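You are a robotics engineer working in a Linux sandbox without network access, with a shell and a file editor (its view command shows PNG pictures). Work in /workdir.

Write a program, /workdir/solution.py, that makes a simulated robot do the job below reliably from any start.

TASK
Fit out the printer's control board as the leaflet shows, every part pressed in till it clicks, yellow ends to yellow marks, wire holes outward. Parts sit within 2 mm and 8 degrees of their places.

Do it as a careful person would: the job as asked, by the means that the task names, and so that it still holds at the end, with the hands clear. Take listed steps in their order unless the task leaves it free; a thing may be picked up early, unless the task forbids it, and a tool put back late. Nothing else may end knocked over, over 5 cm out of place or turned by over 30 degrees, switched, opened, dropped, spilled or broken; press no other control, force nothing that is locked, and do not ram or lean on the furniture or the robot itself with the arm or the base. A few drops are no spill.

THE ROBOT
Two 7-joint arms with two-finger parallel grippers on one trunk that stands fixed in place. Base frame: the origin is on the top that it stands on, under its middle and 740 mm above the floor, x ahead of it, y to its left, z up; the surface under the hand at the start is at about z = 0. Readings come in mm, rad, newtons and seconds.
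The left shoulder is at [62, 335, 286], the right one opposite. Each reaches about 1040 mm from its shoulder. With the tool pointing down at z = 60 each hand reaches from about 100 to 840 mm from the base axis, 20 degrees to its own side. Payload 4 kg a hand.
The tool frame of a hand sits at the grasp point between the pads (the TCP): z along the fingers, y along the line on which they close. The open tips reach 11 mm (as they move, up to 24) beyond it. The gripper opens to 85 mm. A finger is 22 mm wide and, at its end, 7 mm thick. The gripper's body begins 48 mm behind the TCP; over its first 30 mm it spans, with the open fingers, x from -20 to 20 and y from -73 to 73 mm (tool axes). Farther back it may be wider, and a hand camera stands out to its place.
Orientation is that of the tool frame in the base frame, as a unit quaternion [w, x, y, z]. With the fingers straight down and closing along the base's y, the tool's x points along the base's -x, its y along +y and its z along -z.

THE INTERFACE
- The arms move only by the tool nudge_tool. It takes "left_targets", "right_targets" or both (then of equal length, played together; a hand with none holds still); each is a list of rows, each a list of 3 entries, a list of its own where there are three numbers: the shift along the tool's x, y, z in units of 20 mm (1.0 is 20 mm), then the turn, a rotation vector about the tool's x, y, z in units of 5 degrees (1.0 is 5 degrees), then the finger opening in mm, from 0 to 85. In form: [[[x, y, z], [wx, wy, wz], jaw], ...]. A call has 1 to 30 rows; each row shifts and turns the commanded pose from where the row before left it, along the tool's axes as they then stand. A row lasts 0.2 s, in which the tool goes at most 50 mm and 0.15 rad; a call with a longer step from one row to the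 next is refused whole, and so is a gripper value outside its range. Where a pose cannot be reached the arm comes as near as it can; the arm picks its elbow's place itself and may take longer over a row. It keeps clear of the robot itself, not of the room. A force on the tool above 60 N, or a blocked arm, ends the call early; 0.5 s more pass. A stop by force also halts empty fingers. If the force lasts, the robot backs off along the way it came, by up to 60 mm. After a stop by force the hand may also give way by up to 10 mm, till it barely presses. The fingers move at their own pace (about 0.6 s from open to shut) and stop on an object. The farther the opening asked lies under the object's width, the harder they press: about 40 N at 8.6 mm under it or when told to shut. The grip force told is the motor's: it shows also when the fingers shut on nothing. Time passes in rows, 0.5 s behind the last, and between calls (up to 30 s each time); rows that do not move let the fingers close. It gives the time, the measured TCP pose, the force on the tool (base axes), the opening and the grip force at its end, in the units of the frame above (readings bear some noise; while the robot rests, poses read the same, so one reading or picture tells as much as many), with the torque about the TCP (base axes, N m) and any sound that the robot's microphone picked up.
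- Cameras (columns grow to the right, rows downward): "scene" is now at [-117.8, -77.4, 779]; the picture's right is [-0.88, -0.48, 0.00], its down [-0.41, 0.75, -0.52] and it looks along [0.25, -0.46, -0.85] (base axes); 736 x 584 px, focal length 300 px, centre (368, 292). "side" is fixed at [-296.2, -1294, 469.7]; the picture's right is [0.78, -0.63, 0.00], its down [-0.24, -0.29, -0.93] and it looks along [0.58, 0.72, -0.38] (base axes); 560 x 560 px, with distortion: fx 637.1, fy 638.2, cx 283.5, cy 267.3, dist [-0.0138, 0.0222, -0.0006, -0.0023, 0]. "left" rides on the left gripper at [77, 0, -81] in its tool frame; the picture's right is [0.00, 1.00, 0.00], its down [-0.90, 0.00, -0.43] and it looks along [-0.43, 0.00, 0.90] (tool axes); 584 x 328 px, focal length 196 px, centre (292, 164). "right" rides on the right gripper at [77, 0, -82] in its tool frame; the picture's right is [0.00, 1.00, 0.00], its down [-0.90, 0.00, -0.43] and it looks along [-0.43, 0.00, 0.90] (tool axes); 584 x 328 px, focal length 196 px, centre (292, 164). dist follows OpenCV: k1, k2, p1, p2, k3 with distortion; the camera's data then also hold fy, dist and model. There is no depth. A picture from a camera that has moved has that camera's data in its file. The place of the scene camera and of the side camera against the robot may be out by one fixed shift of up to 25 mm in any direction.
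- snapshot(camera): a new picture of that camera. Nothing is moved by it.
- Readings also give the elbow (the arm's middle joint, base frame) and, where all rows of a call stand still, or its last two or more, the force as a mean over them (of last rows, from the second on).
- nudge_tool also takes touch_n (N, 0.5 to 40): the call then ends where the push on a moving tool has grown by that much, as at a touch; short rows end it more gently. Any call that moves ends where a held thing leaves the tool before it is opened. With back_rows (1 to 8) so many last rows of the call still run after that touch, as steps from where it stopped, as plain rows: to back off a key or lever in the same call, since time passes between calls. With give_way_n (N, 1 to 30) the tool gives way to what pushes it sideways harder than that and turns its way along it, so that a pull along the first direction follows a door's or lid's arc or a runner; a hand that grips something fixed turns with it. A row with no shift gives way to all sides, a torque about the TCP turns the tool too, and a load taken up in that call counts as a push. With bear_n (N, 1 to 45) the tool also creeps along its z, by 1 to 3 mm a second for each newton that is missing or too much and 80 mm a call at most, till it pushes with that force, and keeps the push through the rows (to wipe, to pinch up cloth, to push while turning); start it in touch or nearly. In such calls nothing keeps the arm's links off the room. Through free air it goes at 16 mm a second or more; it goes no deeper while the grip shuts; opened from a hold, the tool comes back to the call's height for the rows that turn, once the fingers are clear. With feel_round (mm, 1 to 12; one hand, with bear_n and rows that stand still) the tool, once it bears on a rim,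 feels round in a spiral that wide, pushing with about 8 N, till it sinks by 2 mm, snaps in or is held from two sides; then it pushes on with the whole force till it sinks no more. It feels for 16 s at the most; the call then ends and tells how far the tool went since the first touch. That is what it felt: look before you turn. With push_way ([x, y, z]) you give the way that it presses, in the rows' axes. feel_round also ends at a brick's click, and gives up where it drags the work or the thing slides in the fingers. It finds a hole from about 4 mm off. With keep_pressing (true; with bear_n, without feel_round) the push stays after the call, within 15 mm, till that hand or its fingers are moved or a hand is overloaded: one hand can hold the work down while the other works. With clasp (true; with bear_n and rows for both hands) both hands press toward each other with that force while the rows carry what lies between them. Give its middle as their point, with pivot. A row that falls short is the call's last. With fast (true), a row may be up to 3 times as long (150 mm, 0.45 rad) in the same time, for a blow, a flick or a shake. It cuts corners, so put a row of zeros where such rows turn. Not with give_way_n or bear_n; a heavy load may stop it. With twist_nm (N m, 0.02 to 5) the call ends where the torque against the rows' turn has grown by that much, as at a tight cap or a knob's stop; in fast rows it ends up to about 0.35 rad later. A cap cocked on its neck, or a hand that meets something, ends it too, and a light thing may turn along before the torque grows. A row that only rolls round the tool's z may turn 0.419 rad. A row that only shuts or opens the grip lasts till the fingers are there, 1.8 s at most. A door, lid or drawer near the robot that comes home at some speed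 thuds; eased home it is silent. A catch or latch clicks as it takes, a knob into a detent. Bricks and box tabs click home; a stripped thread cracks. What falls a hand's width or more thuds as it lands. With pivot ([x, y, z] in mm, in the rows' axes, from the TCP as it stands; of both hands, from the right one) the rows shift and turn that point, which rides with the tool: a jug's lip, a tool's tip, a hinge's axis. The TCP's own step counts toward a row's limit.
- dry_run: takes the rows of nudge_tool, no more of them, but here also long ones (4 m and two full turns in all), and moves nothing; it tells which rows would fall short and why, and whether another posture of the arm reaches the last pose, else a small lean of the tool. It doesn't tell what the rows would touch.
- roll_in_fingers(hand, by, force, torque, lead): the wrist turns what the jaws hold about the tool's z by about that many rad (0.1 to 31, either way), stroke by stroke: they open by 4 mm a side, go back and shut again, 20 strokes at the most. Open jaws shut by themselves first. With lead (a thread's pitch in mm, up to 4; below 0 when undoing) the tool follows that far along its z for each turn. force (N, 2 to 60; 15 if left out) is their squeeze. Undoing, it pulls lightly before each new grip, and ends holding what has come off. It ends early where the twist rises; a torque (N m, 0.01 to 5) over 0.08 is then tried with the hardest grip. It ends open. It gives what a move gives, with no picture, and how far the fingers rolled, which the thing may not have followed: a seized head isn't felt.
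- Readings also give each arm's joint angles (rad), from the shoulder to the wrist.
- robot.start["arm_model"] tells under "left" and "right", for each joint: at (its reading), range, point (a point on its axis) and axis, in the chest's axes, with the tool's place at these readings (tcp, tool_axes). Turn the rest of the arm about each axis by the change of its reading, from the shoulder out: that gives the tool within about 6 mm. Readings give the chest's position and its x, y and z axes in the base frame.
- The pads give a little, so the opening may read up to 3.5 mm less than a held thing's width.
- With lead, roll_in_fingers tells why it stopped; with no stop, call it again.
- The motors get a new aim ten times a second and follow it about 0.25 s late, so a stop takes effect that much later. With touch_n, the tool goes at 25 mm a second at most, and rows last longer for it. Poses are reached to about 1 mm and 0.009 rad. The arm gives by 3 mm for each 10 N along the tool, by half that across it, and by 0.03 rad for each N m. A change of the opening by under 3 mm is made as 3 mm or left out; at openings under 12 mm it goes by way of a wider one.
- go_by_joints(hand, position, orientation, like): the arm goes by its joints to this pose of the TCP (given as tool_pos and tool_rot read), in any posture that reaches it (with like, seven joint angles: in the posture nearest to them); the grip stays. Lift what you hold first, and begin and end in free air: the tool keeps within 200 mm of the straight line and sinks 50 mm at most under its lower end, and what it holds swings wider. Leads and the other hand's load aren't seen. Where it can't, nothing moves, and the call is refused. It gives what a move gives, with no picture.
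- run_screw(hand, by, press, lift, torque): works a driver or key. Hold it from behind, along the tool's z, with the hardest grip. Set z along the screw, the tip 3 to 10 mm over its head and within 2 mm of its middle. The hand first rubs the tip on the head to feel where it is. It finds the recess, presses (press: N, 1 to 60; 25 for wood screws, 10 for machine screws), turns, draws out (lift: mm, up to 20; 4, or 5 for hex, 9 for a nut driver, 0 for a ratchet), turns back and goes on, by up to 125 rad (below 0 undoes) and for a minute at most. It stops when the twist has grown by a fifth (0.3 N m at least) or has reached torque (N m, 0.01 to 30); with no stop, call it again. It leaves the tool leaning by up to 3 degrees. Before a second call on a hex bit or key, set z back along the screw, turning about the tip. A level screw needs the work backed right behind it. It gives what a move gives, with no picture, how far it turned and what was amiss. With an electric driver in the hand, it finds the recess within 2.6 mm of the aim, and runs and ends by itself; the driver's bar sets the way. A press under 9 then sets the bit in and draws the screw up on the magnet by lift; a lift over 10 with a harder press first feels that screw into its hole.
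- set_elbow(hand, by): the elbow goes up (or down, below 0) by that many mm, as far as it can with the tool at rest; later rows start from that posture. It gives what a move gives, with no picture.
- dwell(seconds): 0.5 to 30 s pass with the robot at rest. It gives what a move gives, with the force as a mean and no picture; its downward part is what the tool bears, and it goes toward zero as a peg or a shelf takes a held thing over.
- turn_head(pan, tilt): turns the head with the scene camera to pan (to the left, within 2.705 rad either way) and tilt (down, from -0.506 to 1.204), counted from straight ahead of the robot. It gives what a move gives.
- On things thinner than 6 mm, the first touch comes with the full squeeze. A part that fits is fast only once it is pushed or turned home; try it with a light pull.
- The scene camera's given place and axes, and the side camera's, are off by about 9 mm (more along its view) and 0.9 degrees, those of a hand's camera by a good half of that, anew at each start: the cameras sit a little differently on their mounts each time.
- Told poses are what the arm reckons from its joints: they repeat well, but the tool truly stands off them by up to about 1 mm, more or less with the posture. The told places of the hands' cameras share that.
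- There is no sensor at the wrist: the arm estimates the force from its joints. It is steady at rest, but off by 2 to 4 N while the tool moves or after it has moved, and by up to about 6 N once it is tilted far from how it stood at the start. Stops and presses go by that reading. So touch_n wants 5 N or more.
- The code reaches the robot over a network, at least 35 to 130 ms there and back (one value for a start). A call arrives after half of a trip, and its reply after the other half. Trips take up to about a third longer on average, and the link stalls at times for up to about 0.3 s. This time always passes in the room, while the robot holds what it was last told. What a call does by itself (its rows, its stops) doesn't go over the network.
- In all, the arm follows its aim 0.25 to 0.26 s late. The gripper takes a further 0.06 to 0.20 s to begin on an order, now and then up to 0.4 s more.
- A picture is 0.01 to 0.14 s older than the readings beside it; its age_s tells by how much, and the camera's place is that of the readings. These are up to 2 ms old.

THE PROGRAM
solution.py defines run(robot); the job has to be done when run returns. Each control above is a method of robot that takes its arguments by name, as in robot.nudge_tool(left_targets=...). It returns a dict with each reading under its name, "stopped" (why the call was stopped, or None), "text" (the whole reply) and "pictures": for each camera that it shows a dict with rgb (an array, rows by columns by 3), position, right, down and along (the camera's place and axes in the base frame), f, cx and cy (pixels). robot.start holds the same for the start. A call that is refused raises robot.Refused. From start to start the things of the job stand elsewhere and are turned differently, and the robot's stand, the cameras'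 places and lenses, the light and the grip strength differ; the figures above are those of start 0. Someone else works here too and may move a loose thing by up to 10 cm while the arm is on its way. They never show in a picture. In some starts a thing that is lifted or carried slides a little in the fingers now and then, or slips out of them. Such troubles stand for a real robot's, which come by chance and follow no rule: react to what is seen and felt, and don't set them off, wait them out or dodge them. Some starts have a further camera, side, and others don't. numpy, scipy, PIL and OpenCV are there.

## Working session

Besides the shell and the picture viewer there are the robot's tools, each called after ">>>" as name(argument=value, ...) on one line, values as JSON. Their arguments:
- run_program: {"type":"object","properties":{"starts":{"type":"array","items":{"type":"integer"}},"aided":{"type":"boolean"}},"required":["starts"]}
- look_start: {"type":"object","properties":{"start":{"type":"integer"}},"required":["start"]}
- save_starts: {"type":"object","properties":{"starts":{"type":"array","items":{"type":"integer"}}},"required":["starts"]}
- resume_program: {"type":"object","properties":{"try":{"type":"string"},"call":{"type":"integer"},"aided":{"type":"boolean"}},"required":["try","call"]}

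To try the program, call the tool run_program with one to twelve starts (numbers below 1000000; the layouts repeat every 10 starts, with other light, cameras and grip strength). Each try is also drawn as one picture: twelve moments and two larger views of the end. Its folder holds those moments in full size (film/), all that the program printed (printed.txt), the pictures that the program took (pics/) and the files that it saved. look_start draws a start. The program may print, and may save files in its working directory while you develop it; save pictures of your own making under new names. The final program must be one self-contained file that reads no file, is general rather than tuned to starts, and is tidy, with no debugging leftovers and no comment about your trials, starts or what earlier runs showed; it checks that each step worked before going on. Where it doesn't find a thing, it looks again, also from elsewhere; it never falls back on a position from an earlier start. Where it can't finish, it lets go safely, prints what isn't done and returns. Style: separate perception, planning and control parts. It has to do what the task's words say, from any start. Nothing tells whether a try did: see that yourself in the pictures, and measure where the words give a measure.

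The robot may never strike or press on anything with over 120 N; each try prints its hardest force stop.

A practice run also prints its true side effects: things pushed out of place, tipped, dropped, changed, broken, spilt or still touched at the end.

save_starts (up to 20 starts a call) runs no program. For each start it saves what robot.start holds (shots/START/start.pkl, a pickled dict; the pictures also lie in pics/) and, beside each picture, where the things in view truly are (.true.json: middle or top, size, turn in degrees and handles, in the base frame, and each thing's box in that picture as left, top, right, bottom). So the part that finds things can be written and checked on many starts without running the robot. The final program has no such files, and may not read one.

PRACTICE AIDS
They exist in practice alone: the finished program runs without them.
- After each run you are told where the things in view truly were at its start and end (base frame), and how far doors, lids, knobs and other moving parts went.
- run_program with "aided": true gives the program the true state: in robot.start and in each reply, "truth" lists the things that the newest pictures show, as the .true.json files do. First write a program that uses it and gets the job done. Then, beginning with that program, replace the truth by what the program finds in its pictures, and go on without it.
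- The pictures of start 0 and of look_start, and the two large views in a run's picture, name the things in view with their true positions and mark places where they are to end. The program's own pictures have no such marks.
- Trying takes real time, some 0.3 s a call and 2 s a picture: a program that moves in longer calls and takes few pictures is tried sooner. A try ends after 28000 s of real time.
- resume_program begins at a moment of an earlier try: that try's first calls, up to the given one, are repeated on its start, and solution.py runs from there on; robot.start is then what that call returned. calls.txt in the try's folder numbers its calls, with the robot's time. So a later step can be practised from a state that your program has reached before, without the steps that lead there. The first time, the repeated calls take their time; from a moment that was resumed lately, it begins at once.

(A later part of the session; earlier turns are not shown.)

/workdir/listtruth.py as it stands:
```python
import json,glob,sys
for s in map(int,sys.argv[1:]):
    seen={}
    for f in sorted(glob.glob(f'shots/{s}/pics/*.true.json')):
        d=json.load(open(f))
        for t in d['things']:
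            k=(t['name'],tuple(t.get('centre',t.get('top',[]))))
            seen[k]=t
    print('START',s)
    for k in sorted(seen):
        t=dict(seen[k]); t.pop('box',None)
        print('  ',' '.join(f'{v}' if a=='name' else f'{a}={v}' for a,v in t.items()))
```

```bash
cd /workdir; cat dev/hook.py dev/load.py dev/store.py dev/extra.py dev/sub.py dev/vi.py dev/ins.py dev/bm.py
```

```text
import time,sys,traceback,builtins,resource
exec(open('/workdir/dev/store.py').read())
np.set_printoptions(precision=1,suppress=True,linewidth=200)
_F=open('log.txt','w');_T0=time.time();_S={'v':0,'d':0,'calls':0,'truth':None,'t':0}
DEG=np.r_[1,1,1,57.3,57.3,57.3]
def L(*a): builtins.print(*a,file=_F,flush=True)
def print(*a):
    L('!!!',*a);_S['n']=_S.get('n',0)+1
    if str(a[0]).startswith(('Not fit','All parts','Stopped','real','Traceback')) or 'Error' in str(a[0]): builtins.print(*[str(x)[-400:] for x in a],flush=True)
def D(name,o):
    _S['d']+=1;n=f'd{_S["d"]:03d}_{name}';dump(n+'.pkl',o);return n
def _vn(v):
    e=_RGB.get(id(v.rgb));return e[0] if e else -1
def _who():
    f=sys._getframe(2);o=[]
    while f and len(o)<2:
        n=f.f_code.co_name
        if n not in('g','look','_look','run_rows','follow','line','_call','w','_go_by_joints','_travel','go','_go'): o.append(n)
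        f=f.f_back
    return '<'.join(o)
def _truth(p):
    if not _S['truth']: return ''
    t=min(_S['truth'],key=lambda t:np.linalg.norm(np.array(t['centre'])-p));return f"TRUE {t['name']} d{np.array(t['centre'])-p} yaw{t.get('yaw')} tilt{t.get('tilt')}"
class _Robot:
    def __init__(s,r): s.r=r;s.start=r.start;s.Refused=r.Refused
    def __getattr__(s,name):
        def g(**kw):
            _S['calls']+=1
            try: r=getattr(s.r,name)(**kw)
            except s.r.Refused as e: L('    REFUSED',name,str(e)[:200]);raise
            if name=='snapshot': _S['truth']=r.get('truth');_S['pic']=r['pictures'][kw['camera']]['rgb'];return r
            h=kw.get('hand') or ('left' if 'left_targets' in kw else 'right');rows=kw.get(h+'_targets',[]);_S['t']=r['t']
            opt={k:v for k,v in kw.items() if k in('touch_n','bear_n','feel_round')}
            odd={k:v for k,v in r.items() if k not in('pictures','text','truth','t','stopped','stops so far') and not k.startswith(('left','right','chest','head'))}
            L(f'    #{_S["calls"]} {r["t"]:.0f} {name[:2]}{len(rows) or ""} {h[0]}',np.array(r[h+'_tool_pos']),'F',np.array(r[h+'_wrist_force']),'g',r[h+'_finger_gap'],opt or '',r['stopped'] or '',odd or '',_who())
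            return r
        return g
def wrap(owner,name,after):
    f=owner[name] if isinstance(owner,dict) else getattr(owner,name)
    def w(*a,**k):
        t=time.process_time();r=f(*a,**k);after(r,time.process_time()-t,*a,**k);return r
    if isinstance(owner,dict): owner[name]=w
    else: setattr(owner,name,w)
def _look(v,t,arm,balls):
    _S['v']+=1;_RGB[id(v.rgb)]=(_S['v'],weakref.ref(v.rgb));tag=_who()
    pickle.dump({**v.__dict__,'rgb':cv2.imencode('.png',_S['pic'])[1],'grey':arm.camera.grey,'free':np.packbits(v.free>0),'truth':_S['truth'],'tag':tag},open(f'v{_S["v"]:03d}.pkl','wb'))
    L(f'   view {_S["v"]} {tag}')
wrap(Arm,'look',_look)
G=globals()
wrap(G,'calibrate',lambda r,t,*a:L('  CAL',D('cal',(a,r)),untwist(inverse(CAMERA_MOUNT)@r[0])*DEG,'board',untwist(r[1])*DEG,r[2],f'{t:.1f}s'))
def _rec(R,t,blobs,kinds,levels,leaning):
    c=apply(R[0].pose,R[0].kind.middle)
    L('  REC',D('rec',((blobs,kinds,levels,leaning),R)),[_vn(b.view) for b in blobs],'lean'*leaning,c,'up',R[0].pose[2,:3],[(r.kind.name[:8],round(float(r.explained),2),round(r.cost)) for r in R],f'{t:.1f}s',_truth(c))
wrap(G,'recognise',_rec)
def _con(r,t,kind,at,v):
    c=apply(r.pose,kind.middle);L('  CONF',D('conf',((kind,at,v),r)),_vn(v),c-apply(at,kind.middle),f'{apart(at,r.pose)[1]:.1f}deg expl {r.explained:.2f}',_truth(c))
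wrap(G,'confirm',_con)
def _hand(r,t,kind,handle,held,v,board):
    d=np.r_[apply(r.pose,kind.middle)-apply(held,kind.middle),untwist(r.pose@inverse(held))[3:]]*DEG
    L('  HAND',D('hand',((kind,handle,held,v,board),r)),_vn(v),d,f'expl {r.explained:.2f} {t:.1f}s',_truth(apply(v.tool@held,kind.middle)))
wrap(G,'read_in_hand',_hand)
def _seat(r,t,kind,goal,v,board):
    L('  SEAT',D('seat',((kind,goal,v,board),r)),_vn(v),untwist(inverse(goal)@r.pose)*DEG,f'expl {r.explained:.2f}',_truth(apply(goal,kind.middle)))
wrap(G,'read_in_seat',_seat)
wrap(G,'locate_board',lambda r,t,b,v,p,d:L('  BOARD',D('board',((b,v,p,d),r)),_vn(v),untwist(inverse(b@shift(p))@r@shift(p))*DEG,f'{t:.1f}s'))
def _mv(m,t,P):
    n=D('plan',(P.bench,P.motions,P.hand_costs,P.part,P.seat,m))
    if m is None: return L(' MOVE none',n,P.kind.name,P.part.centre,f'{t:.1f}s')
    L(' MOVE',n,P.seat.label,P.kind.name,P.part.centre,m.hand,f'h{P.kind.handles.index(m.grasp.handle)} tilt {tilt_of(m.start@m.grasp.tool):.0f}>{tilt_of(m.end@m.grasp.tool):.0f} cost {m.cost:.1f}',np.array(m.grasp.margins),'SEAT' if m.seat else m.end[:2,3],f'{t:.1f}s','pad',apply(inverse(m.grasp.tool),m.grasp.handle.middle))
wrap(MovePlanner,'next_move',_mv);wrap(MovePlanner,'move_aside',_mv)
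def _plan(r,t,m,tool,q,goal):
    if r is None: L('  NOWAY',D('way',(m,tool,q,goal)),f'{t:.1f}s')
wrap(Motion,'plan',_plan)
def _sur(r,t,s):
    L(' SURVEY',D('sur',(s.bench,s.top)),[h[:2,3] for h in s.bench.holders])
    for p in s.bench.parts: k=max(p.likeness,key=p.likeness.get);L('     ',p.centre,p.size,k.name,round(p.likeness[k],2))
wrap(Scout,'survey',_sur)
wrap(Scout,'lose',lambda r,t,s,p:L('  LOST',p.centre))
_press=Arm.press
def press(s,*a,**k):
    t0=s.tool;r=_press(s,*a,**k);L('  PRESS',s.tool[:3,3]-t0[:3,3],f'{apart(t0,s.tool)[1]:.1f}deg',r.get('heard'),r['stopped']);return r
Arm.press=press
if os.path.exists('/workdir/dev/extra.py'): exec(open('/workdir/dev/extra.py').read())
_run=run
def run(robot):
    try: _run(_Robot(robot))
    except Exception: print(traceback.format_exc()[-900:])
    print(f'real {_S.get("n",1)-1} troubles {time.time()-_T0:.0f}s cpu {time.process_time():.0f}s sim {_S["t"]:.0f}s views {_S["v"]} calls {_S["calls"]} mem {resource.getrusage(0).ru_maxrss//1024}')
import os
os.environ["OMP_NUM_THREADS"]=os.environ["OPENBLAS_NUM_THREADS"]="1"
"""executes the src files in one namespace (development)"""
import glob,pickle,os,time
def _load(g,upto='z'):
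    for f in sorted(glob.glob('/workdir/src/*.py')):
        if os.path.basename(f)[0]<=upto: exec(compile(open(f).read(),f,'exec'),g)
_load(globals())
np.set_printoptions(precision=2,suppress=True,linewidth=170)
_a=np.radians(25.5)
NOM=pose(np.array([[0,1,0],[-np.cos(_a),0,-np.sin(_a)],[-np.sin(_a),0,np.cos(_a)]]).T,(77,0,-81.5))
def shots(run,tags=None):
    D=[pickle.load(open(f,'rb')) for f in sorted(glob.glob(f'/workdir/runs/{run}*/shot*.pkl'))]
    return [d for d in D if tags is None or d['tag'] in tags.split(',')]
def told(d):
    u,_,v=np.linalg.svd(np.c_[d['right'],d['down'],d['along']]); return pose(u@v,d['position'])
def mkview(d,corr=np.eye(4),blur=.6,grey=None):
    rgb=d['rgb'].astype('f')
    if grey is None:
        hsv=cv2.cvtColor(d['rgb'],cv2.COLOR_RGB2HSV)[:190]; m=(hsv[...,1]<45)&(hsv[...,2]>60)&(hsv[...,2]<170)
        grey=np.median(rgb[:190][m],0)
    free=np.ones(rgb.shape[:2],'f');free[190:]=0
    T=told(d)
    return View(rgb/np.float32(grey),T@corr,d['f'],np.array([d['cx']-.5,d['cy']-.5]),blur,T@inverse(NOM),d['state'][d['hand']+'_finger_gap'],d['hand'],free)
def show(cs,out,scale=4,cols=2,size=None):
    ims=[]
    for c in cs:
        im=np.hstack([c.image,c.drawn,1+c.left*c.trust[...,None]*1.5]);s=scale if size is None else size/c.image.shape[0]
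        ims.append(cv2.resize((np.clip(im/2.2,0,1)**.8*255).astype('u1')[...,::-1],None,fx=s,fy=s,interpolation=cv2.INTER_CUBIC))
    tile(ims,out,cols)
def tile(ims,out,cols):
    h=max(i.shape[0] for i in ims);w=max(i.shape[1] for i in ims);rows=(len(ims)+cols-1)//cols
    M=np.zeros((rows*h,cols*w,3),np.uint8)
    for k,i in enumerate(ims): M[k//cols*h:k//cols*h+i.shape[0],k%cols*w:k%cols*w+i.shape[1]]=i
    cv2.imwrite('/workdir/pics/'+out,M)
exec(open('/workdir/dev/store.py').read())
DEG=np.r_[1,1,1,57.3,57.3,57.3]
def pic(v): return (np.clip(v.rgb/2.2,0,1)**.8*255).astype('u1')[...,::-1]
def rundir(r): 
    a=str(r).split('.');return glob.glob(f'/workdir/runs/{int(a[0]):03d}_start'+(a[1] if a[1:] else '*'))[0]
def dd(r,n): return undump(glob.glob(f'{rundir(r)}/d{int(n):03d}_*.pkl')[0])
import pickle,weakref,io,os
_RGB={}
def _named():
    N={}
    for k in KINDS:
        N[id(k)]=('kind',k.name);N[id(k.shape)]=('shape',k.name);N[id(k.body)]=('body',k.name)
        for i,h in enumerate(k.handles): N[id(h)]=('handle',k.name,i)
    return N
class _P(pickle.Pickler):
    N=_named()
    def persistent_id(s,o):
        if id(o) in s.N: return s.N[id(o)]
        if isinstance(o,View):
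            e=_RGB.get(id(o.rgb))
            if e and e[1]() is o.rgb:
                return ('view',e[0],o.camera,o.blur,np.packbits(o.free>0))
        if isinstance(o,(Part,Bench,Seat,Move,Grasp,Solids,Blob,Reading,Motion,Chain,TopMap)): 
            return None
    def reducer_override(s,o):
        if isinstance(o,type) and o.__name__ in globals() and globals()[o.__name__] is o and o.__name__ not in('Rotation',): return (eval,('__import__("load").'+o.__name__,))
        return NotImplemented
def dump(name,o):
    with open(name,'wb') as f: _P(f).dump(o)
def getview(d,n):
    m=pickle.load(open(f'{d}/v{n:03d}.pkl','rb'));g=m.pop('grey');tr=m.pop('truth');tag=m.pop('tag')
    m['rgb']=np.float32(cv2.imdecode(m['rgb'],1))/np.float32(g);m['free']=np.unpackbits(m['free'])[:328*584].reshape(328,584).astype('f')
    v=View(**m);v.n=n;v.truth=tr;v.tag=tag;return v
def undump(name):
    d=os.path.dirname(name);K={k.name:k for k in KINDS}
    class U(pickle.Unpickler):
        def persistent_load(s,p):
            if p[0]=='view':
                v=getview(d,p[1]);v.camera,v.blur=p[2:4];v.free=np.unpackbits(p[4])[:328*584].reshape(328,584).astype('f');return v
            k=K[p[1]];return k if p[0]=='kind' else k.handles[p[2]] if p[0]=='handle' else getattr(k,p[0])
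    return U(open(name,'rb')).load()
wrap(Handling,'_height',lambda r,t,s,g:L('   height',np.round(r-s.kind.travel,1),'at',untwist(inverse(g)@s.arm.tool@s.held)*DEG))
_rel=Handling._release
def _r(s,o):
    if s.part.seat: L('   final',untwist(inverse(s.move.end)@s.arm.tool@s.held)*DEG)
    _rel(s,o)
Handling._release=_r
def sub(f,a,b):
    f='/workdir/src/'+f;s=open(f).read();assert s.count(a)==1,(f,a,s.count(a));open(f,'w').write(s.replace(a,b))
def cut(f,a,b,new):
    f='/workdir/src/'+f;s=open(f).read();assert s.count(a)==1,(f,a,s.count(a));i=s.index(a);j=s.index(b,i+len(a)) if b else len(s);open(f,'w').write(s[:i]+new+s[j:])
# vi.py run[.start] idx,idx,... cols scale [x0 y0 x1 y1]
from load import *
import sys
run,idx,cols,sc=sys.argv[1:5];c=list(map(int,sys.argv[5:9]));ims=[]
for i in idx.split(','):
    v=getview(rundir(run),int(i));im=pic(v)
    if c: im=im[c[1]:c[3],c[0]:c[2]]
    im=cv2.resize(im,None,fx=float(sc),fy=float(sc),interpolation=cv2.INTER_CUBIC);cv2.putText(im,f'{i} {v.tag[:14]}',(3,14),0,.45,(0,255,255),1);ims.append(im)
tile(ims,'m.png',int(cols))
import sys,glob,re
run=int(sys.argv[1]);allm=len(sys.argv)>2;from collections import Counter;C=Counter()
for d in sorted(glob.glob(f'/workdir/runs/{run:03d}_*')):
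    s=d.split('start')[1];cur=None;out=[]
    for l in open(d+'/log.txt'):
        if l.startswith(' MOVE d'):
            m=re.search(r'd(\d+)_plan (.*?) \[.*?\] (\w)\w+ (h\d) tilt (\S+)',l);cur=dict(n=m[1],k=m[2],t=f'{m[3]} {m[4]} {m[5]}',p=[],seat='SEAT' in l,e='');out.append(cur)
        elif cur is None: continue
        elif l.startswith('    #') and 'bear_n' in l: cur['p'].append(('S' if 'feel_round' in l else 'p' if "15.0" in l.split('bear_n')[1][:8] else 'P')+('!' if 'snap' in l else ''))
        elif l.startswith('   height'): cur['p'][-1]+=l.split()[1]
        elif l.startswith('   final'): cur['e']+=' fin'+re.sub(r'\s+',',',l[9:].strip()).replace('[,','[')
        elif l.startswith('  SEAT'): cur['e']+=' seat'+re.sub(r'\s+',',',re.search(r'\[.*?\]',l)[0]).replace('[,','[')+re.search(r'expl (\S+)',l)[1]+' '+re.sub(r'\s+',',',l.split(' d[')[-1].strip())*('TRUE' in l)
        elif l.startswith('!!!') and cur['p'] and 'fin' not in cur['e'] and 'X' not in cur['e']: cur['e']+=' X'
    for c in out:
        if c['p']:
            first=len(c['p'])<=2 and '!' in c['p'][-1];C[(c['k'].split()[-1] if 'terminal' not in c['k'] else 'term',first)]+=1
            if allm or not first: print(s,c['n'],c['k'][:14],c['t'],' '.join(c['p']),c['e'])
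print(sorted(C.items()))
from load import *
import sys
TRUTH=pickle.load(open('/workdir/dev/truth.pkl','rb'))
def benchmap(b,top,s,sc=2):
    P=np.c_[GRID.reshape(-1,3),np.zeros(GRID.size//3)]
    im=np.zeros(GRID.shape,'u1')
    if top is not None: im[top.seen]=50;im[top.bare]=130
    for z,c in((5,2),(120,0)): im[...,c][(b.furniture.clearance(P+(0,0,z,0))<0).reshape(GRID.shape[:2])]=200
    im=cv2.resize(im,None,fx=sc,fy=sc,interpolation=0);px=lambda p:np.rint((np.asarray(p)[...,:2]-(XS[0],YS[0]))/STEP*sc).astype('i')
    for t in TRUTH[s%10]:
        if t['name'] in('thing','leaflet'): cv2.polylines(im,[px(cv2.boxPoints((t['centre'][:2],t['size'][:2],t['yaw'])))],True,(0,255,0))
        else: cv2.circle(im,px(t['centre']).tolist(),1,(0,255,0),-1)
    for p in b.parts:
        for c in p.solids().corners(): cv2.polylines(im,[cv2.convexHull(px(c))],True,(255,255,255) if p.kind else (0,255,255))
    for h in b.holders: cv2.polylines(im,[cv2.convexHull(px(apply(h,HOLDER.outline)))],True,(255,0,255))
    cv2.polylines(im,[cv2.convexHull(px(apply(b.board,PLATE.outline)))],True,(0,0,0))
    y=px(b.board[:3,3])[1];im=im[max(0,y-135*sc):y+135*sc,10*sc:175*sc];cv2.putText(im,str(s),(2,14),0,.5,(255,255,255));return im
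if __name__=='__main__':
    ims=[]
    for d in sorted(glob.glob(f'/workdir/runs/{int(sys.argv[1]):03d}_*')):
        b,top=undump(glob.glob(d+'/d*_sur.pkl')[0]);ims.append(benchmap(b,top,int(d.split('start')[1])))
    tile(ims,'m.png',5)
```

```bash
cd /workdir; ls runs | tail -15; ls runs/017_start17 | grep -v '^v[0-9]\|^d[0-9]'; ls runs/017_start17/film; python3 listtruth.py 7
```

```text
013_start0
014_start0
015_start0
016_start0
016_start3
017_start10
017_start11
017_start12
017_start13
017_start14
017_start15
017_start16
017_start17
017_start18
017_start19
calls.txt
film
film.png
log.txt
pics
printed.txt
solution.py
00_0s.png
01_82s.png
02_202s.png
03_326s.png
04_622s.png
05_957s.png
06_1311s.png
07_1798s.png
08_2452s.png
09_2865s.png
10_3346s.png
11_3878s.png
START 7
   blade fuse centre=[147.0, -167.0, 3.0] size=[6.0, 19.0, 20.0] yaw=-135.0 tilt=87 foot_top_z=[-1.0, 6.0]
   blade fuse centre=[299.0, -465.0, 3.0] size=[6.0, 19.0, 20.0] yaw=92.0 tilt=87 foot_top_z=[-1.0, 6.0]
   blade fuse centre=[375.0, -451.0, 3.0] size=[6.0, 19.0, 20.0] yaw=93.0 tilt=87 foot_top_z=[-1.0, 6.0]
   extruder driver centre=[109.0, 2.0, 7.0] size=[15.0, 20.0, 22.0] yaw=119.0 tilt=100 foot_top_z=[-2.0, 17.0]
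   fan bridge centre=[43.0, -482.0, 16.0] size=[176.0, 32.0, 39.0] yaw=-93.0 tilt=90 foot_top_z=[0.0, 32.0]
   narrow terminal block centre=[329.0, 102.0, 6.0] size=[12.0, 14.0, 22.0] yaw=-55.0 tilt=90 foot_top_z=[0.0, 12.0]
   narrow terminal block centre=[355.0, -174.0, 6.0] size=[12.0, 14.0, 22.0] yaw=-107.0 tilt=90 foot_top_z=[0.0, 12.0]
   plug-in relay centre=[93.0, 45.0, 8.0] size=[16.0, 19.0, 22.0] yaw=-19.0 tilt=90 foot_top_z=[0.0, 16.0]
   radio module centre=[389.0, -334.0, 8.0] size=[25.0, 26.0, 16.0] yaw=-31.0 tilt=0 foot_top_z=[0.0, 16.0]
   stepper driver centre=[106.0, 161.0, 7.0] size=[15.0, 20.0, 22.0] yaw=-85.0 tilt=100 foot_top_z=[-2.0, 17.0]
   stepper driver centre=[326.0, -113.0, 11.0] size=[15.0, 20.0, 22.0] yaw=131.0 tilt=180 foot_top_z=[0.0, 22.0]
   stepper driver centre=[398.0, 41.0, 7.0] size=[15.0, 20.0, 22.0] yaw=85.0 tilt=100 foot_top_z=[-2.0, 17.0]
   stepper driver centre=[439.0, -415.0, 11.0] size=[15.0, 20.0, 22.0] yaw=-122.0 tilt=180 foot_top_z=[0.0, 22.0]
   thing centre=[525.0, -620.0, 83.0] size=[249.0, 170.0, 165.0] yaw=90.0 tilt=0 foot_top_z=[0.0, 165.0]
   wide terminal block centre=[105.0, -210.0, 7.0] size=[22.0, 14.0, 22.0] yaw=154.0 tilt=90 foot_top_z=[0.0, 14.0]
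   wide terminal block centre=[395.0, -123.0, 7.0] size=[22.0, 14.0, 22.0] yaw=-136.0 tilt=90 foot_top_z=[0.0, 14.0]
```

View /workdir/start0/pics/000_scene.png

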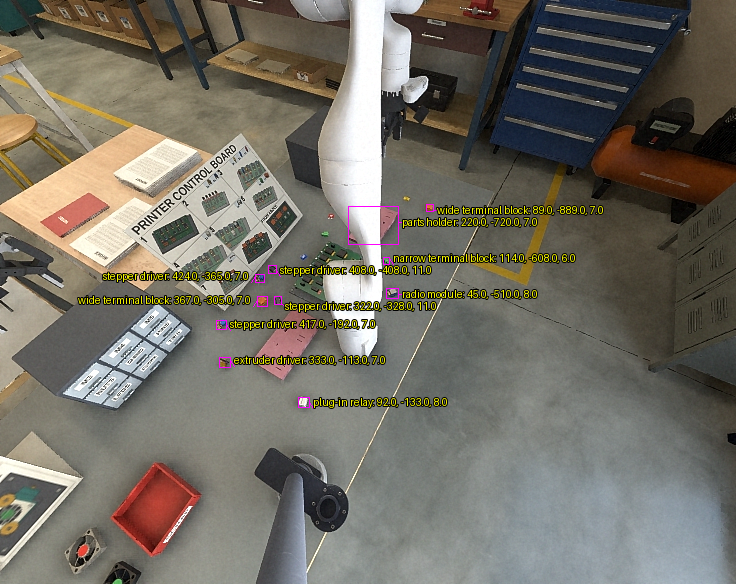

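```bash
cd /workdir; grep -h "REC" runs/017_*/log.txt | grep -i "TRUE plug-in" | cut -c1-220 | head -40; for d in runs/017_*; do echo $d $(grep -c . $d/log.txt); done
```

```text
  REC d186_rec [218, 219, 220]  [  95.4 -132.3   11.7] up [-0. -0. -1.] [('relay', 0.85, 1398), ('relay', 0.85, 1646), ('relay', 0.71, 2583)] 1.3s TRUE plug-in relay d[-3.4 -0.7 -3.7] yaw-164.0 tilt90
  REC d187_rec [250, 251, 252]  [  95.5 -132.2   11.5] up [-0. -0. -1.] [('relay', 0.85, 1363), ('relay', 0.86, 1622), ('relay', 0.71, 2637)] 1.3s TRUE plug-in relay d[-3.5 -0.8 -3.5] yaw-164.0 tilt90
  REC d197_rec [267, 268, 269]  [ 379.7 -407.5   11.2] up [-0. -0.  1.] [('relay', 0.32, 12194), ('relay', 0.22, 14270), ('relay', 0.26, 16137)] 1.6s TRUE plug-in relay d[ 0.3 -0.5 -0.2] yaw90.0 tilt0
  REC d198_rec [267, 268, 269] lean [ 379.6 -407.5   17.3] up [-0.  0. -1.] [('relay', 0.31, 12671), ('relay', 0.28, 13229), ('relay', 0.2, 14249)] 4.5s TRUE plug-in relay d[ 0.4 -0.5 -6.3] yaw90.0 tilt0
  REC d199_rec [267, 268, 269, 270, 271]  [ 379.8 -407.7   11.3] up [-0.  0.  1.] [('relay', 0.48, 14136), ('relay', 0.38, 20051), ('relay', 0.37, 20789)] 2.5s TRUE plug-in relay d[ 0.2 -0.3 -0.3] yaw90.0 tilt0
  REC d200_rec [267, 268, 269, 270, 271] lean [ 379.8 -407.8   17.6] up [-0.  0. -1.] [('relay', 0.45, 15137), ('relay', 0.4, 16659), ('relay', 0.35, 17982)] 5.6s TRUE plug-in relay d[ 0.2 -0.2 -6.6] yaw90.0 tilt0
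  REC d200_rec [216, 217, 218]  [ 349.6 -496.1    7.4] up [-0.  1. -0.] [('relay', 0.82, 2797), ('relay', 0.82, 2821), ('relay', 0.83, 3273)] 1.1s TRUE plug-in relay d[-0.6  0.1  0.6] yaw-48.0 tilt90
  REC d201_rec [216, 217, 218, 219, 220]  [ 347.5 -493.9   10.5] up [-0. -0. -1.] [('relay', 0.8, 8364), ('relay', 0.8, 9991), ('relay', 0.74, 10917)] 1.9s TRUE plug-in relay d[ 1.5 -2.1 -2.5] yaw-48.0 tilt90
  REC d210_rec [250, 251, 252]  [ 363.5 -379.6   10.8] up [ 0. -0.  1.] [('relay', 0.86, 2382), ('relay', 0.68, 4523), ('relay', 0.61, 5452)] 1.8s TRUE plug-in relay d[-0.5  0.6  0.2] yaw94.0 tilt0
  REC d132_rec [218, 219, 220]  [ 132.  -193.8   11.2] up [ 0.  0. -1.] [('relay', 0.66, 2323), ('relay', 0.68, 2626), ('relay', 0.54, 3069)] 1.3s TRUE plug-in relay d[ 1.   3.8 -3.2] yaw79.0 tilt90
  REC d136_rec [228, 229, 230]  [ 131.9 -196.2   12. ] up [ 0.  0. -1.] [('relay', 0.69, 2402), ('relay', 0.71, 2714), ('relay', 0.64, 3316)] 1.1s TRUE plug-in relay d[ 1.1  3.2 -4. ] yaw81.0 tilt90
  REC d143_rec [236, 237, 238]  [  90.  -499.9   11.7] up [ 0. -0. -1.] [('relay', 0.42, 3406), ('relay', 0.11, 6118), ('relay', 0.12, 6145)] 1.8s TRUE plug-in relay d[ 1.  -0.1 -0.7] yaw0.0 tilt180
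  REC d144_rec [236, 237, 238] lean [  86.6 -496.5   13.1] up [0.3 0.7 0.6] [('relay', 0.19, 4902), ('relay', 0.2, 4903), ('relay', 0.13, 5215)] 3.6s TRUE plug-in relay d[ 4.4 -3.5 -2.1] yaw0.0 tilt180
  REC d145_rec [236, 237, 238, 239, 240]  [  87.1 -500.1    9. ] up [-0. -1.  0.] [('relay', 0.35, 7120), ('relay', 0.19, 9262), ('relay', 0.21, 10946)] 2.4s TRUE plug-in relay d[3.9 0.1 2. ] yaw0.0 tilt180
  REC d146_rec [236, 237, 238, 239, 240] lean [  93.2 -497.5   11.2] up [-0.3  0.9  0.2] [('relay', 0.13, 9273), ('relay', 0.22, 9274), ('relay', 0.18, 9627)] 4.0s TRUE plug-in relay d[-2.2 -2.5 -0.2] yaw0.0 tilt180
  REC d158_rec [249, 250, 251]  [  95.5 -499.6    8.8] up [ 0. -1. -0.] [('relay', 0.48, 4666), ('relay', 0.34, 5903), ('relay', 0.45, 6314)] 1.8s TRUE plug-in relay d[-3.5 -0.4  2.2] yaw0.0 tilt180
  REC d159_rec [249, 250, 251] lean [  95.5 -499.6    8.8] up [-0.  1. -0.] [('relay', 0.48, 4666), ('relay', 0.46, 5327), ('relay', 0.43, 5392)] 4.0s TRUE plug-in relay d[-3.5 -0.4  2.2] yaw0.0 tilt180
  REC d160_rec [249, 250, 251, 252, 253]  [  92.7 -501.3    8. ] up [1. 0. 0.] [('relay', 0.41, 7506), ('relay', 0.39, 7868), ('relay', 0.38, 8001)] 2.4s TRUE plug-in relay d[-0.7  1.3  3. ] yaw0.0 tilt180
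  REC d161_rec [249, 250, 251, 252, 253] lean [  92.6 -501.5    8.9] up [ 0.9 -0.   0.3] [('relay', 0.42, 7594), ('relay', 0.34, 8616), ('relay', 0.2, 9232)] 4.9s TRUE plug-in relay d[-0.6  1.5  2.1] yaw0.0 tilt180
  REC d079_rec [95, 96]  [ 106.2 -211.1    9.7] up [-0. -0. -1.] [('relay', 0.77, 1317), ('relay', 0.78, 1545), ('relay', 0.7, 1985)] 1.0s TRUE plug-in relay d[-0.2  3.1 -1.7] yaw90.0 tilt90
  REC d219_rec [288, 289, 290]  [ 105.5 -214.1   11.2] up [-0. -0. -1.] [('relay', 0.66, 3364), ('relay', 0.69, 3900), ('relay', 0.64, 4186)] 0.6s TRUE plug-in relay d[ 0.5  3.1 -3.2] yaw87.0 tilt90
  REC d238_rec [309, 310, 311]  [ 88.  126.5  11. ] up [ 0.  0. -1.] [('relay', 0.6, 3311), ('relay', 0.54, 3682), ('relay', 0.5, 4909)] 1.1s TRUE plug-in relay d[-0.   0.5 -0. ] yaw-30.0 tilt180
  REC d241_rec [313, 314, 315]  [ 87.9 126.7  10.9] up [-0.  0. -1.] [('relay', 0.61, 3743), ('relay', 0.37, 5766), ('relay', 0.35, 5937)] 1.3s TRUE plug-in relay d[0.1 0.3 0.1] yaw-30.0 tilt180
  REC d248_rec [321, 322, 323]  [ 380.7 -164.3    7.7] up [-0.  1. -0.] [('relay', 0.65, 5601), ('relay', 0.64, 5776), ('relay', 0.64, 5958)] 0.9s TRUE plug-in relay d[ 0.3 -0.7  0.3] yaw105.0 tilt90
  REC d249_rec [321, 322, 323, 324, 325]  [ 380.6 -164.4    7.8] up [-0.  1.  0.] [('relay', 0.63, 8857), ('relay', 0.62, 9100), ('relay', 0.63, 9145)] 1.3s TRUE plug-in relay d[ 0.4 -0.6  0.2] yaw105.0 tilt90
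  REC d252_rec [327, 328, 329]  [ 380.3 -165.4    6.6] up [-0.  1.  0.] [('relay', 0.21, 12789), ('relay', 0.19, 14185), ('relay', 0.2, 17273)] 1.2s TRUE plug-in relay d[0.7 0.4 1.4] yaw105.0 tilt90
  REC d253_rec [327, 328, 329] lean [ 379.6 -162.6    9.5] up [ 0.  0. -1.] [('relay', 0.19, 14182), ('relay', 0.17, 15326), ('relay', 0.05, 15874)] 2.8s TRUE plug-in relay d[ 1.4 -2.4 -1.5] yaw105.0 tilt90
  REC d254_rec [327, 328, 329, 330, 331]  [ 380.  -161.9   10.3] up [-0.  0. -1.] [('relay', 0.28, 22124), ('relay', 0.21, 22450), ('relay', 0.27, 27485)] 1.8s TRUE plug-in relay d[ 1.  -3.1 -2.3] yaw105.0 tilt90
  REC d255_rec [327, 328, 329, 330, 331] lean [ 380.3 -164.8    9.6] up [0.  1.  0.3] [('relay', 0.18, 23583), ('relay', 0.22, 24341), ('relay', 0.15, 25243)] 4.0s TRUE plug-in relay d[ 0.7 -0.2 -1.6] yaw105.0 tilt90
  REC d256_rec [359, 360, 361]  [ 380.5 -164.7    6.7] up [-0.  1.  0.] [('relay', 0.2, 13804), ('relay', 0.19, 14813), ('relay', 0.15, 17387)] 1.6s TRUE plug-in relay d[ 0.5 -0.3  1.3] yaw105.0 tilt90
  REC d257_rec [359, 360, 361] lean [ 380.4 -164.7    6.7] up [ 0. -1.  0.] [('relay', 0.2, 13797), ('relay', 0.19, 14813), ('relay', 0.16, 15672)] 4.1s TRUE plug-in relay d[ 0.6 -0.3  1.3] yaw105.0 tilt90
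  REC d258_rec [359, 360, 361, 362]  [ 380.8 -165.     7.2] up [-0.  1.  0.] [('relay', 0.24, 17862), ('relay', 0.23, 19112), ('relay', 0.2, 22481)] 2.1s TRUE plug-in relay d[ 0.2 -0.   0.8] yaw105.0 tilt90
  REC d259_rec [359, 360, 361, 362] lean [ 380.8 -165.     7.2] up [ 0. -1.  0.] [('relay', 0.24, 17859), ('relay', 0.23, 19089), ('relay', 0.17, 20283)] 4.9s TRUE plug-in relay d[ 0.2 -0.   0.8] yaw105.0 tilt90
  REC d262_rec [401, 402, 403]  [ 380.7 -164.5    7.7] up [-0.  1.  0.] [('relay', 0.68, 5222), ('relay', 0.67, 5423), ('relay', 0.67, 5542)] 1.2s TRUE plug-in relay d[ 0.3 -0.5  0.3] yaw105.0 tilt90
  REC d263_rec [401, 402, 403, 404, 405]  [ 380.6 -164.6    7.8] up [-0.  1.  0.] [('relay', 0.65, 8648), ('relay', 0.64, 9119), ('relay', 0.65, 10764)] 1.6s TRUE plug-in relay d[ 0.4 -0.4  0.2] yaw105.0 tilt90
  REC d151_rec [241, 242, 243]  [100.4 137.7  10.4] up [ 0. -0. -1.] [('relay', 0.76, 3758), ('relay', 0.66, 6374), ('relay', 0.66, 6424)] 1.6s TRUE plug-in relay d[ 2.6 -1.7 -2.4] yaw-55.0 tilt90
  REC d155_rec [251, 252, 253]  [ 96.7 140.8  10.6] up [ 0.  0. -1.] [('relay', 0.67, 3662), ('relay', 0.6, 4291), ('relay', 0.69, 4342)] 2.1s TRUE plug-in relay d[ 3.3 -2.8 -2.6] yaw-53.0 tilt90
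  REC d158_rec [255, 256, 257]  [ 97.7 140.3  10.2] up [ 0.  0. -1.] [('relay', 0.69, 4062), ('relay', 0.65, 5621), ('relay', 0.64, 5917)] 1.8s TRUE plug-in relay d[ 2.3 -2.3 -2.2] yaw-53.0 tilt90
  REC d162_rec [260, 261, 262]  [ 95.8 142.5  10.5] up [ 0. -0. -1.] [('relay', 0.73, 3950), ('relay', 0.67, 5706), ('relay', 0.68, 5718)] 1.9s TRUE plug-in relay d[ 2.2 -1.5 -2.5] yaw-47.0 tilt90
  REC d171_rec [269, 270, 271]  [  68.7 -164.7   10.2] up [ 0.  0. -1.] [('relay', 0.73, 1301), ('relay', 0.64, 2015), ('relay', 0.57, 2353)] 1.1s TRUE plug-in relay d[ 1.3 -0.3  0.8] yaw165.0 tilt180
runs/017_start10 2066
runs/017_start11 1855
runs/017_start12 2369
runs/017_start13 3059
runs/017_start14 2173
runs/017_start15 2190
runs/017_start16 4247
runs/017_start17 2256
runs/017_start18 3143
runs/017_start19 2687
```

```bash
cd /workdir; cat dev/dimfit.py; grep "REC" runs/017_*/log.txt | grep -i "TRUE radio" | cut -c1-240 | sed 's/runs.017_start//; s/.log.txt//' | head -30
```

```text
from load import *
def dim_step(make,P,keys,groups,rnd,fixed=(),reg0=20,fine=6):
    """groups: list of (pose, comparisons) sharing one free pose"""
    H=0;G=0;n=len(keys);e=.3*(-1)**rnd
    S=make(P);SS=[make({**P,k:P[k]+e}) for k in keys]
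    for Ti,cs in groups:
        h=0;gg=0
        for c in cs:
            labs=np.unique(c.table[:,1])
            cols=np.array([c.colours.get(l,COLOURS[1]*.8 if c.materials[l]==1 else np.ones(3)*.85) for l in range(len(labs))],'f')
            def img(S,Ti):
                ids,tab=draw(c.view,c.window,c.bodies[:-1]+[(S,Ti)],fine)
                lut=cols[np.searchsorted(labs,tab[:,1]).clip(0,len(labs)-1)]
                return smooth(np.dstack([cv2.resize(lut[:,k][ids],None,fx=1/fine,fy=1/fine,interpolation=cv2.INTER_AREA) for k in range(3)]),c.sigma)
            w=np.repeat((c.trust/(.06+c.error)).ravel(),3);base=img(S,Ti)
            J=[((img(s,Ti)-base)/e).ravel() for s in SS]
            J+=[((img(S,Ti@twist(a*s*np.sign(e)))-base)/e).ravel() for a,s in zip(np.eye(6),[.3]*3+[.3/S.radius]*3)]
            J=np.array(J);h=h+(J*w)@J.T;gg=gg+(J*w)@c.left.ravel()
        K=h[:n,n:]@np.linalg.inv(h[n:,n:]+np.eye(6)*1e-3);H=H+h[:n,:n]-K@h[n:,:n];G=G+gg[:n]-K@gg[n:]
    d=np.linalg.solve(H+np.eye(n)*reg0,G)
    for k,x in zip(keys,d): P[k]+=float(np.clip(x*1.3,-.6,.6))
    return np.abs(d).max()
10:  REC d188_rec [253, 254, 255]  [  45.2 -511.3    8.4] up [ 0. -0.  1.] [('radio mo', 0.59, 2842), ('radio mo', 0.27, 5008), ('radio mo', 0.25, 5065)] 3.0s TRUE radio module d[ 0.8  1.3 -0.4] yaw140.0 tilt0
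11:  REC d220_rec [259, 260, 261]  [  46.  -569.1    7.7] up [-0.  0.  1.] [('radio mo', 0.62, 4780), ('radio mo', 0.29, 7486), ('radio mo', 0.3, 9055)] 2.9s TRUE radio module d[-0.   0.1  0.3] yaw148.0 tilt0
12:  REC d048_rec [62, 63, 64]  [ 159.2 -655.6    9.2] up [-0.  0.  1.] [('radio mo', 0.6, 5396), ('radio mo', 0.33, 8672), ('radio mo', 0.4, 9769)] 3.5s TRUE radio module d[ 0.8 -0.4 -1.2] yaw46.0 tilt0
12:  REC d050_rec [89, 91]  [ 159.2 -656.1    8.7] up [0. 0. 1.] [('radio mo', 0.63, 3402), ('radio mo', 0.47, 6083), ('radio mo', 0.41, 6601)] 2.3s TRUE radio module d[ 0.8  0.1 -0.7] yaw46.0 tilt0
12:  REC d051_rec [89, 91, 92, 93]  [ 159.3 -656.1    8.6] up [0. 0. 1.] [('radio mo', 0.59, 8944), ('radio mo', 0.28, 13390), ('radio mo', 0.34, 15355)] 4.7s TRUE radio module d[ 0.7  0.1 -0.6] yaw46.0 tilt0
12:  REC d057_rec [127, 128, 129]  [ 159.3 -656.1    8.7] up [0. 0. 1.] [('radio mo', 0.61, 5101), ('radio mo', 0.31, 8765), ('radio mo', 0.34, 10124)] 3.5s TRUE radio module d[ 0.7  0.1 -0.7] yaw46.0 tilt0
12:  REC d088_rec [173, 174, 175]  [ 159.2 -656.     8.8] up [0. 0. 1.] [('radio mo', 0.58, 5036), ('radio mo', 0.27, 8672), ('radio mo', 0.31, 9793)] 2.5s TRUE radio module d[ 0.8 -0.  -0.8] yaw46.0 tilt0
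13:  REC d078_rec [94, 95, 96]  [  62.7 -198.5    7.3] up [-0.  0.  1.] [('radio mo', 0.62, 3129), ('radio mo', 0.45, 4973), ('radio mo', 0.38, 5395)] 2.6s TRUE radio module d[-0.7  0.5  0.7] yaw-70.0 tilt0
13:  REC d118_rec [175, 177, 176]  [  62.1 -197.7    7.7] up [0. 0. 1.] [('radio mo', 0.53, 2744), ('radio mo', 0.34, 3573), ('radio mo', 0.26, 4695)] 1.8s TRUE radio module d[-0.1 -0.3  0.3] yaw-70.0 tilt0
13:  REC d260_rec [369, 371, 370]  [  62.1 -197.9    7.5] up [ 0. -0.  1.] [('radio mo', 0.51, 2005), ('radio mo', 0.3, 2841), ('radio mo', 0.24, 3695)] 2.2s TRUE radio module d[-0.1 -0.1  0.5] yaw-70.0 tilt0
14:  REC d005_rec [15, 14]  [ 140.  -111.6    7.9] up [ 0. -0.  1.] [('radio mo', 0.43, 18811), ('radio mo', 0.04, 19993), ('radio mo', 0.1, 20219)] 2.4s TRUE radio module d[ 0.  -0.4  0.1] yaw-90.0 tilt0
14:  REC d006_rec [15, 14] lean [ 140.  -111.6    7.9] up [ 0. -0.  1.] [('radio mo', 0.44, 18799), ('radio mo', 0.05, 19972), ('radio mo', -0.0, 20581)] 9.2s TRUE radio module d[-0.  -0.4  0.1] yaw-90.0 tilt0
15:  REC d068_rec [74, 75, 76]  [  57.1 -513.     7.6] up [-0. -0.  1.] [('radio mo', 0.72, 2302), ('radio mo', 0.44, 4254), ('radio mo', 0.4, 4620)] 2.6s TRUE radio module d[-0.1  0.   0.4] yaw-116.0 tilt0
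16:  REC d022_rec [31, 32] lean [ 269.3 -590.7   28.7] up [-0.7  0.  -0.8] [('extruder', 0.23, 19359), ('extruder', 0.19, 19492), ('extruder', 0.14, 20010)] 4.6s TRUE radio module d[  0.7   6.7 -16.7] yaw165.0 tilt21
16:  REC d023_rec [31, 32, 34] lean [ 266.6 -591.5   27.1] up [ 0.  -0.4  0.9] [('radio mo', 0.49, 22599), ('radio mo', 0.46, 22904), ('radio mo', 0.47, 23226)] 15.5s TRUE radio module d[  3.4   7.5 -15.1] yaw165.0 til
16:  REC d069_rec [90, 92] lean [ 277.4 -588.3   11.4] up [-0.3 -0.4  0.9] [('radio mo', 0.49, 19292), ('radio mo', 0.37, 20708), ('radio mo', 0.28, 21485)] 11.1s TRUE radio module d[-7.4  4.3  0.6] yaw165.0 tilt21
16:  REC d070_rec [90, 92, 94] lean [ 279.3 -587.6   15.9] up [-0.4 -0.3  0.9] [('radio mo', 0.44, 27596), ('radio mo', 0.33, 29244), ('radio mo', 0.29, 29286)] 16.3s TRUE radio module d[-9.3  3.6 -3.9] yaw165.0 tilt21
16:  REC d309_rec [325, 329] lean [ 269.2 -599.1   24.1] up [-0.  -0.4  0.9] [('radio mo', 0.62, 18996), ('radio mo', 0.57, 19989), ('radio mo', 0.51, 20596)] 9.6s TRUE radio module d[  0.8  15.1 -12.1] yaw165.0 tilt21
16:  REC d310_rec [325, 329] lean [ 269.2 -599.1   24.1] up [-0.  -0.4  0.9] [('radio mo', 0.62, 18996), ('radio mo', 0.57, 19989), ('radio mo', 0.51, 20596)] 9.8s TRUE radio module d[  0.8  15.1 -12.1] yaw165.0 tilt21
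16:  REC d311_rec [326, 328] lean [ 276.6 -588.9   20.3] up [-0.1 -0.8  0.6] [('radio mo', 0.52, 10593), ('radio mo', 0.47, 11481), ('radio mo', 0.47, 11616)] 5.0s TRUE radio module d[-6.6  4.9 -8.3] yaw165.0 tilt21
16:  REC d529_rec [573, 577] lean [ 274.6 -591.3   10. ] up [-0.  -0.3  1. ] [('radio mo', 0.55, 13919), ('radio mo', 0.52, 14362), ('radio mo', 0.5, 14725)] 8.4s TRUE radio module d[-4.6  7.3  2. ] yaw165.0 tilt21
17:  REC d159_rec [284, 285, 286]  [ 389.8 -333.7    6.4] up [-0.  0.  1.] [('radio mo', 0.59, 6525), ('radio mo', 0.38, 9263), ('radio mo', 0.41, 10961)] 2.6s TRUE radio module d[-0.8 -0.3  1.6] yaw-31.0 tilt0
17:  REC d166_rec [326, 327, 328]  [ 389.6 -333.6    6.4] up [-0.  0.  1.] [('radio mo', 0.61, 6187), ('radio mo', 0.38, 9075), ('radio mo', 0.4, 10745)] 3.7s TRUE radio module d[-0.6 -0.4  1.6] yaw-31.0 tilt0
18:  REC d176_rec [190, 191, 192]  [ 336.  -286.4    8.1] up [-0.  0.  1.] [('radio mo', 0.7, 6382), ('radio mo', 0.58, 8322), ('radio mo', 0.48, 9331)] 1.8s TRUE radio module d[-0.  -0.6 -0.1] yaw90.0 tilt0
19:  REC d202_rec [199, 200, 201] lean [ 244.1 -350.4   16.4] up [-0.  0.  1.] [('radio mo', 0.65, 9090), ('radio mo', 0.34, 13215), ('radio mo', 0.28, 14139)] 10.5s TRUE radio module d[-1.1  0.4 -0.4] yaw89.0 tilt0
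19:  REC d207_rec [207, 208, 209] lean [ 247.1 -351.6   16.8] up [0. 0. 1.] [('radio mo', 0.64, 11171), ('radio mo', 0.33, 15127), ('radio mo', 0.32, 15132)] 20.1s TRUE radio module d[-1.1 -0.4 -0.8] yaw87.0 tilt4
```

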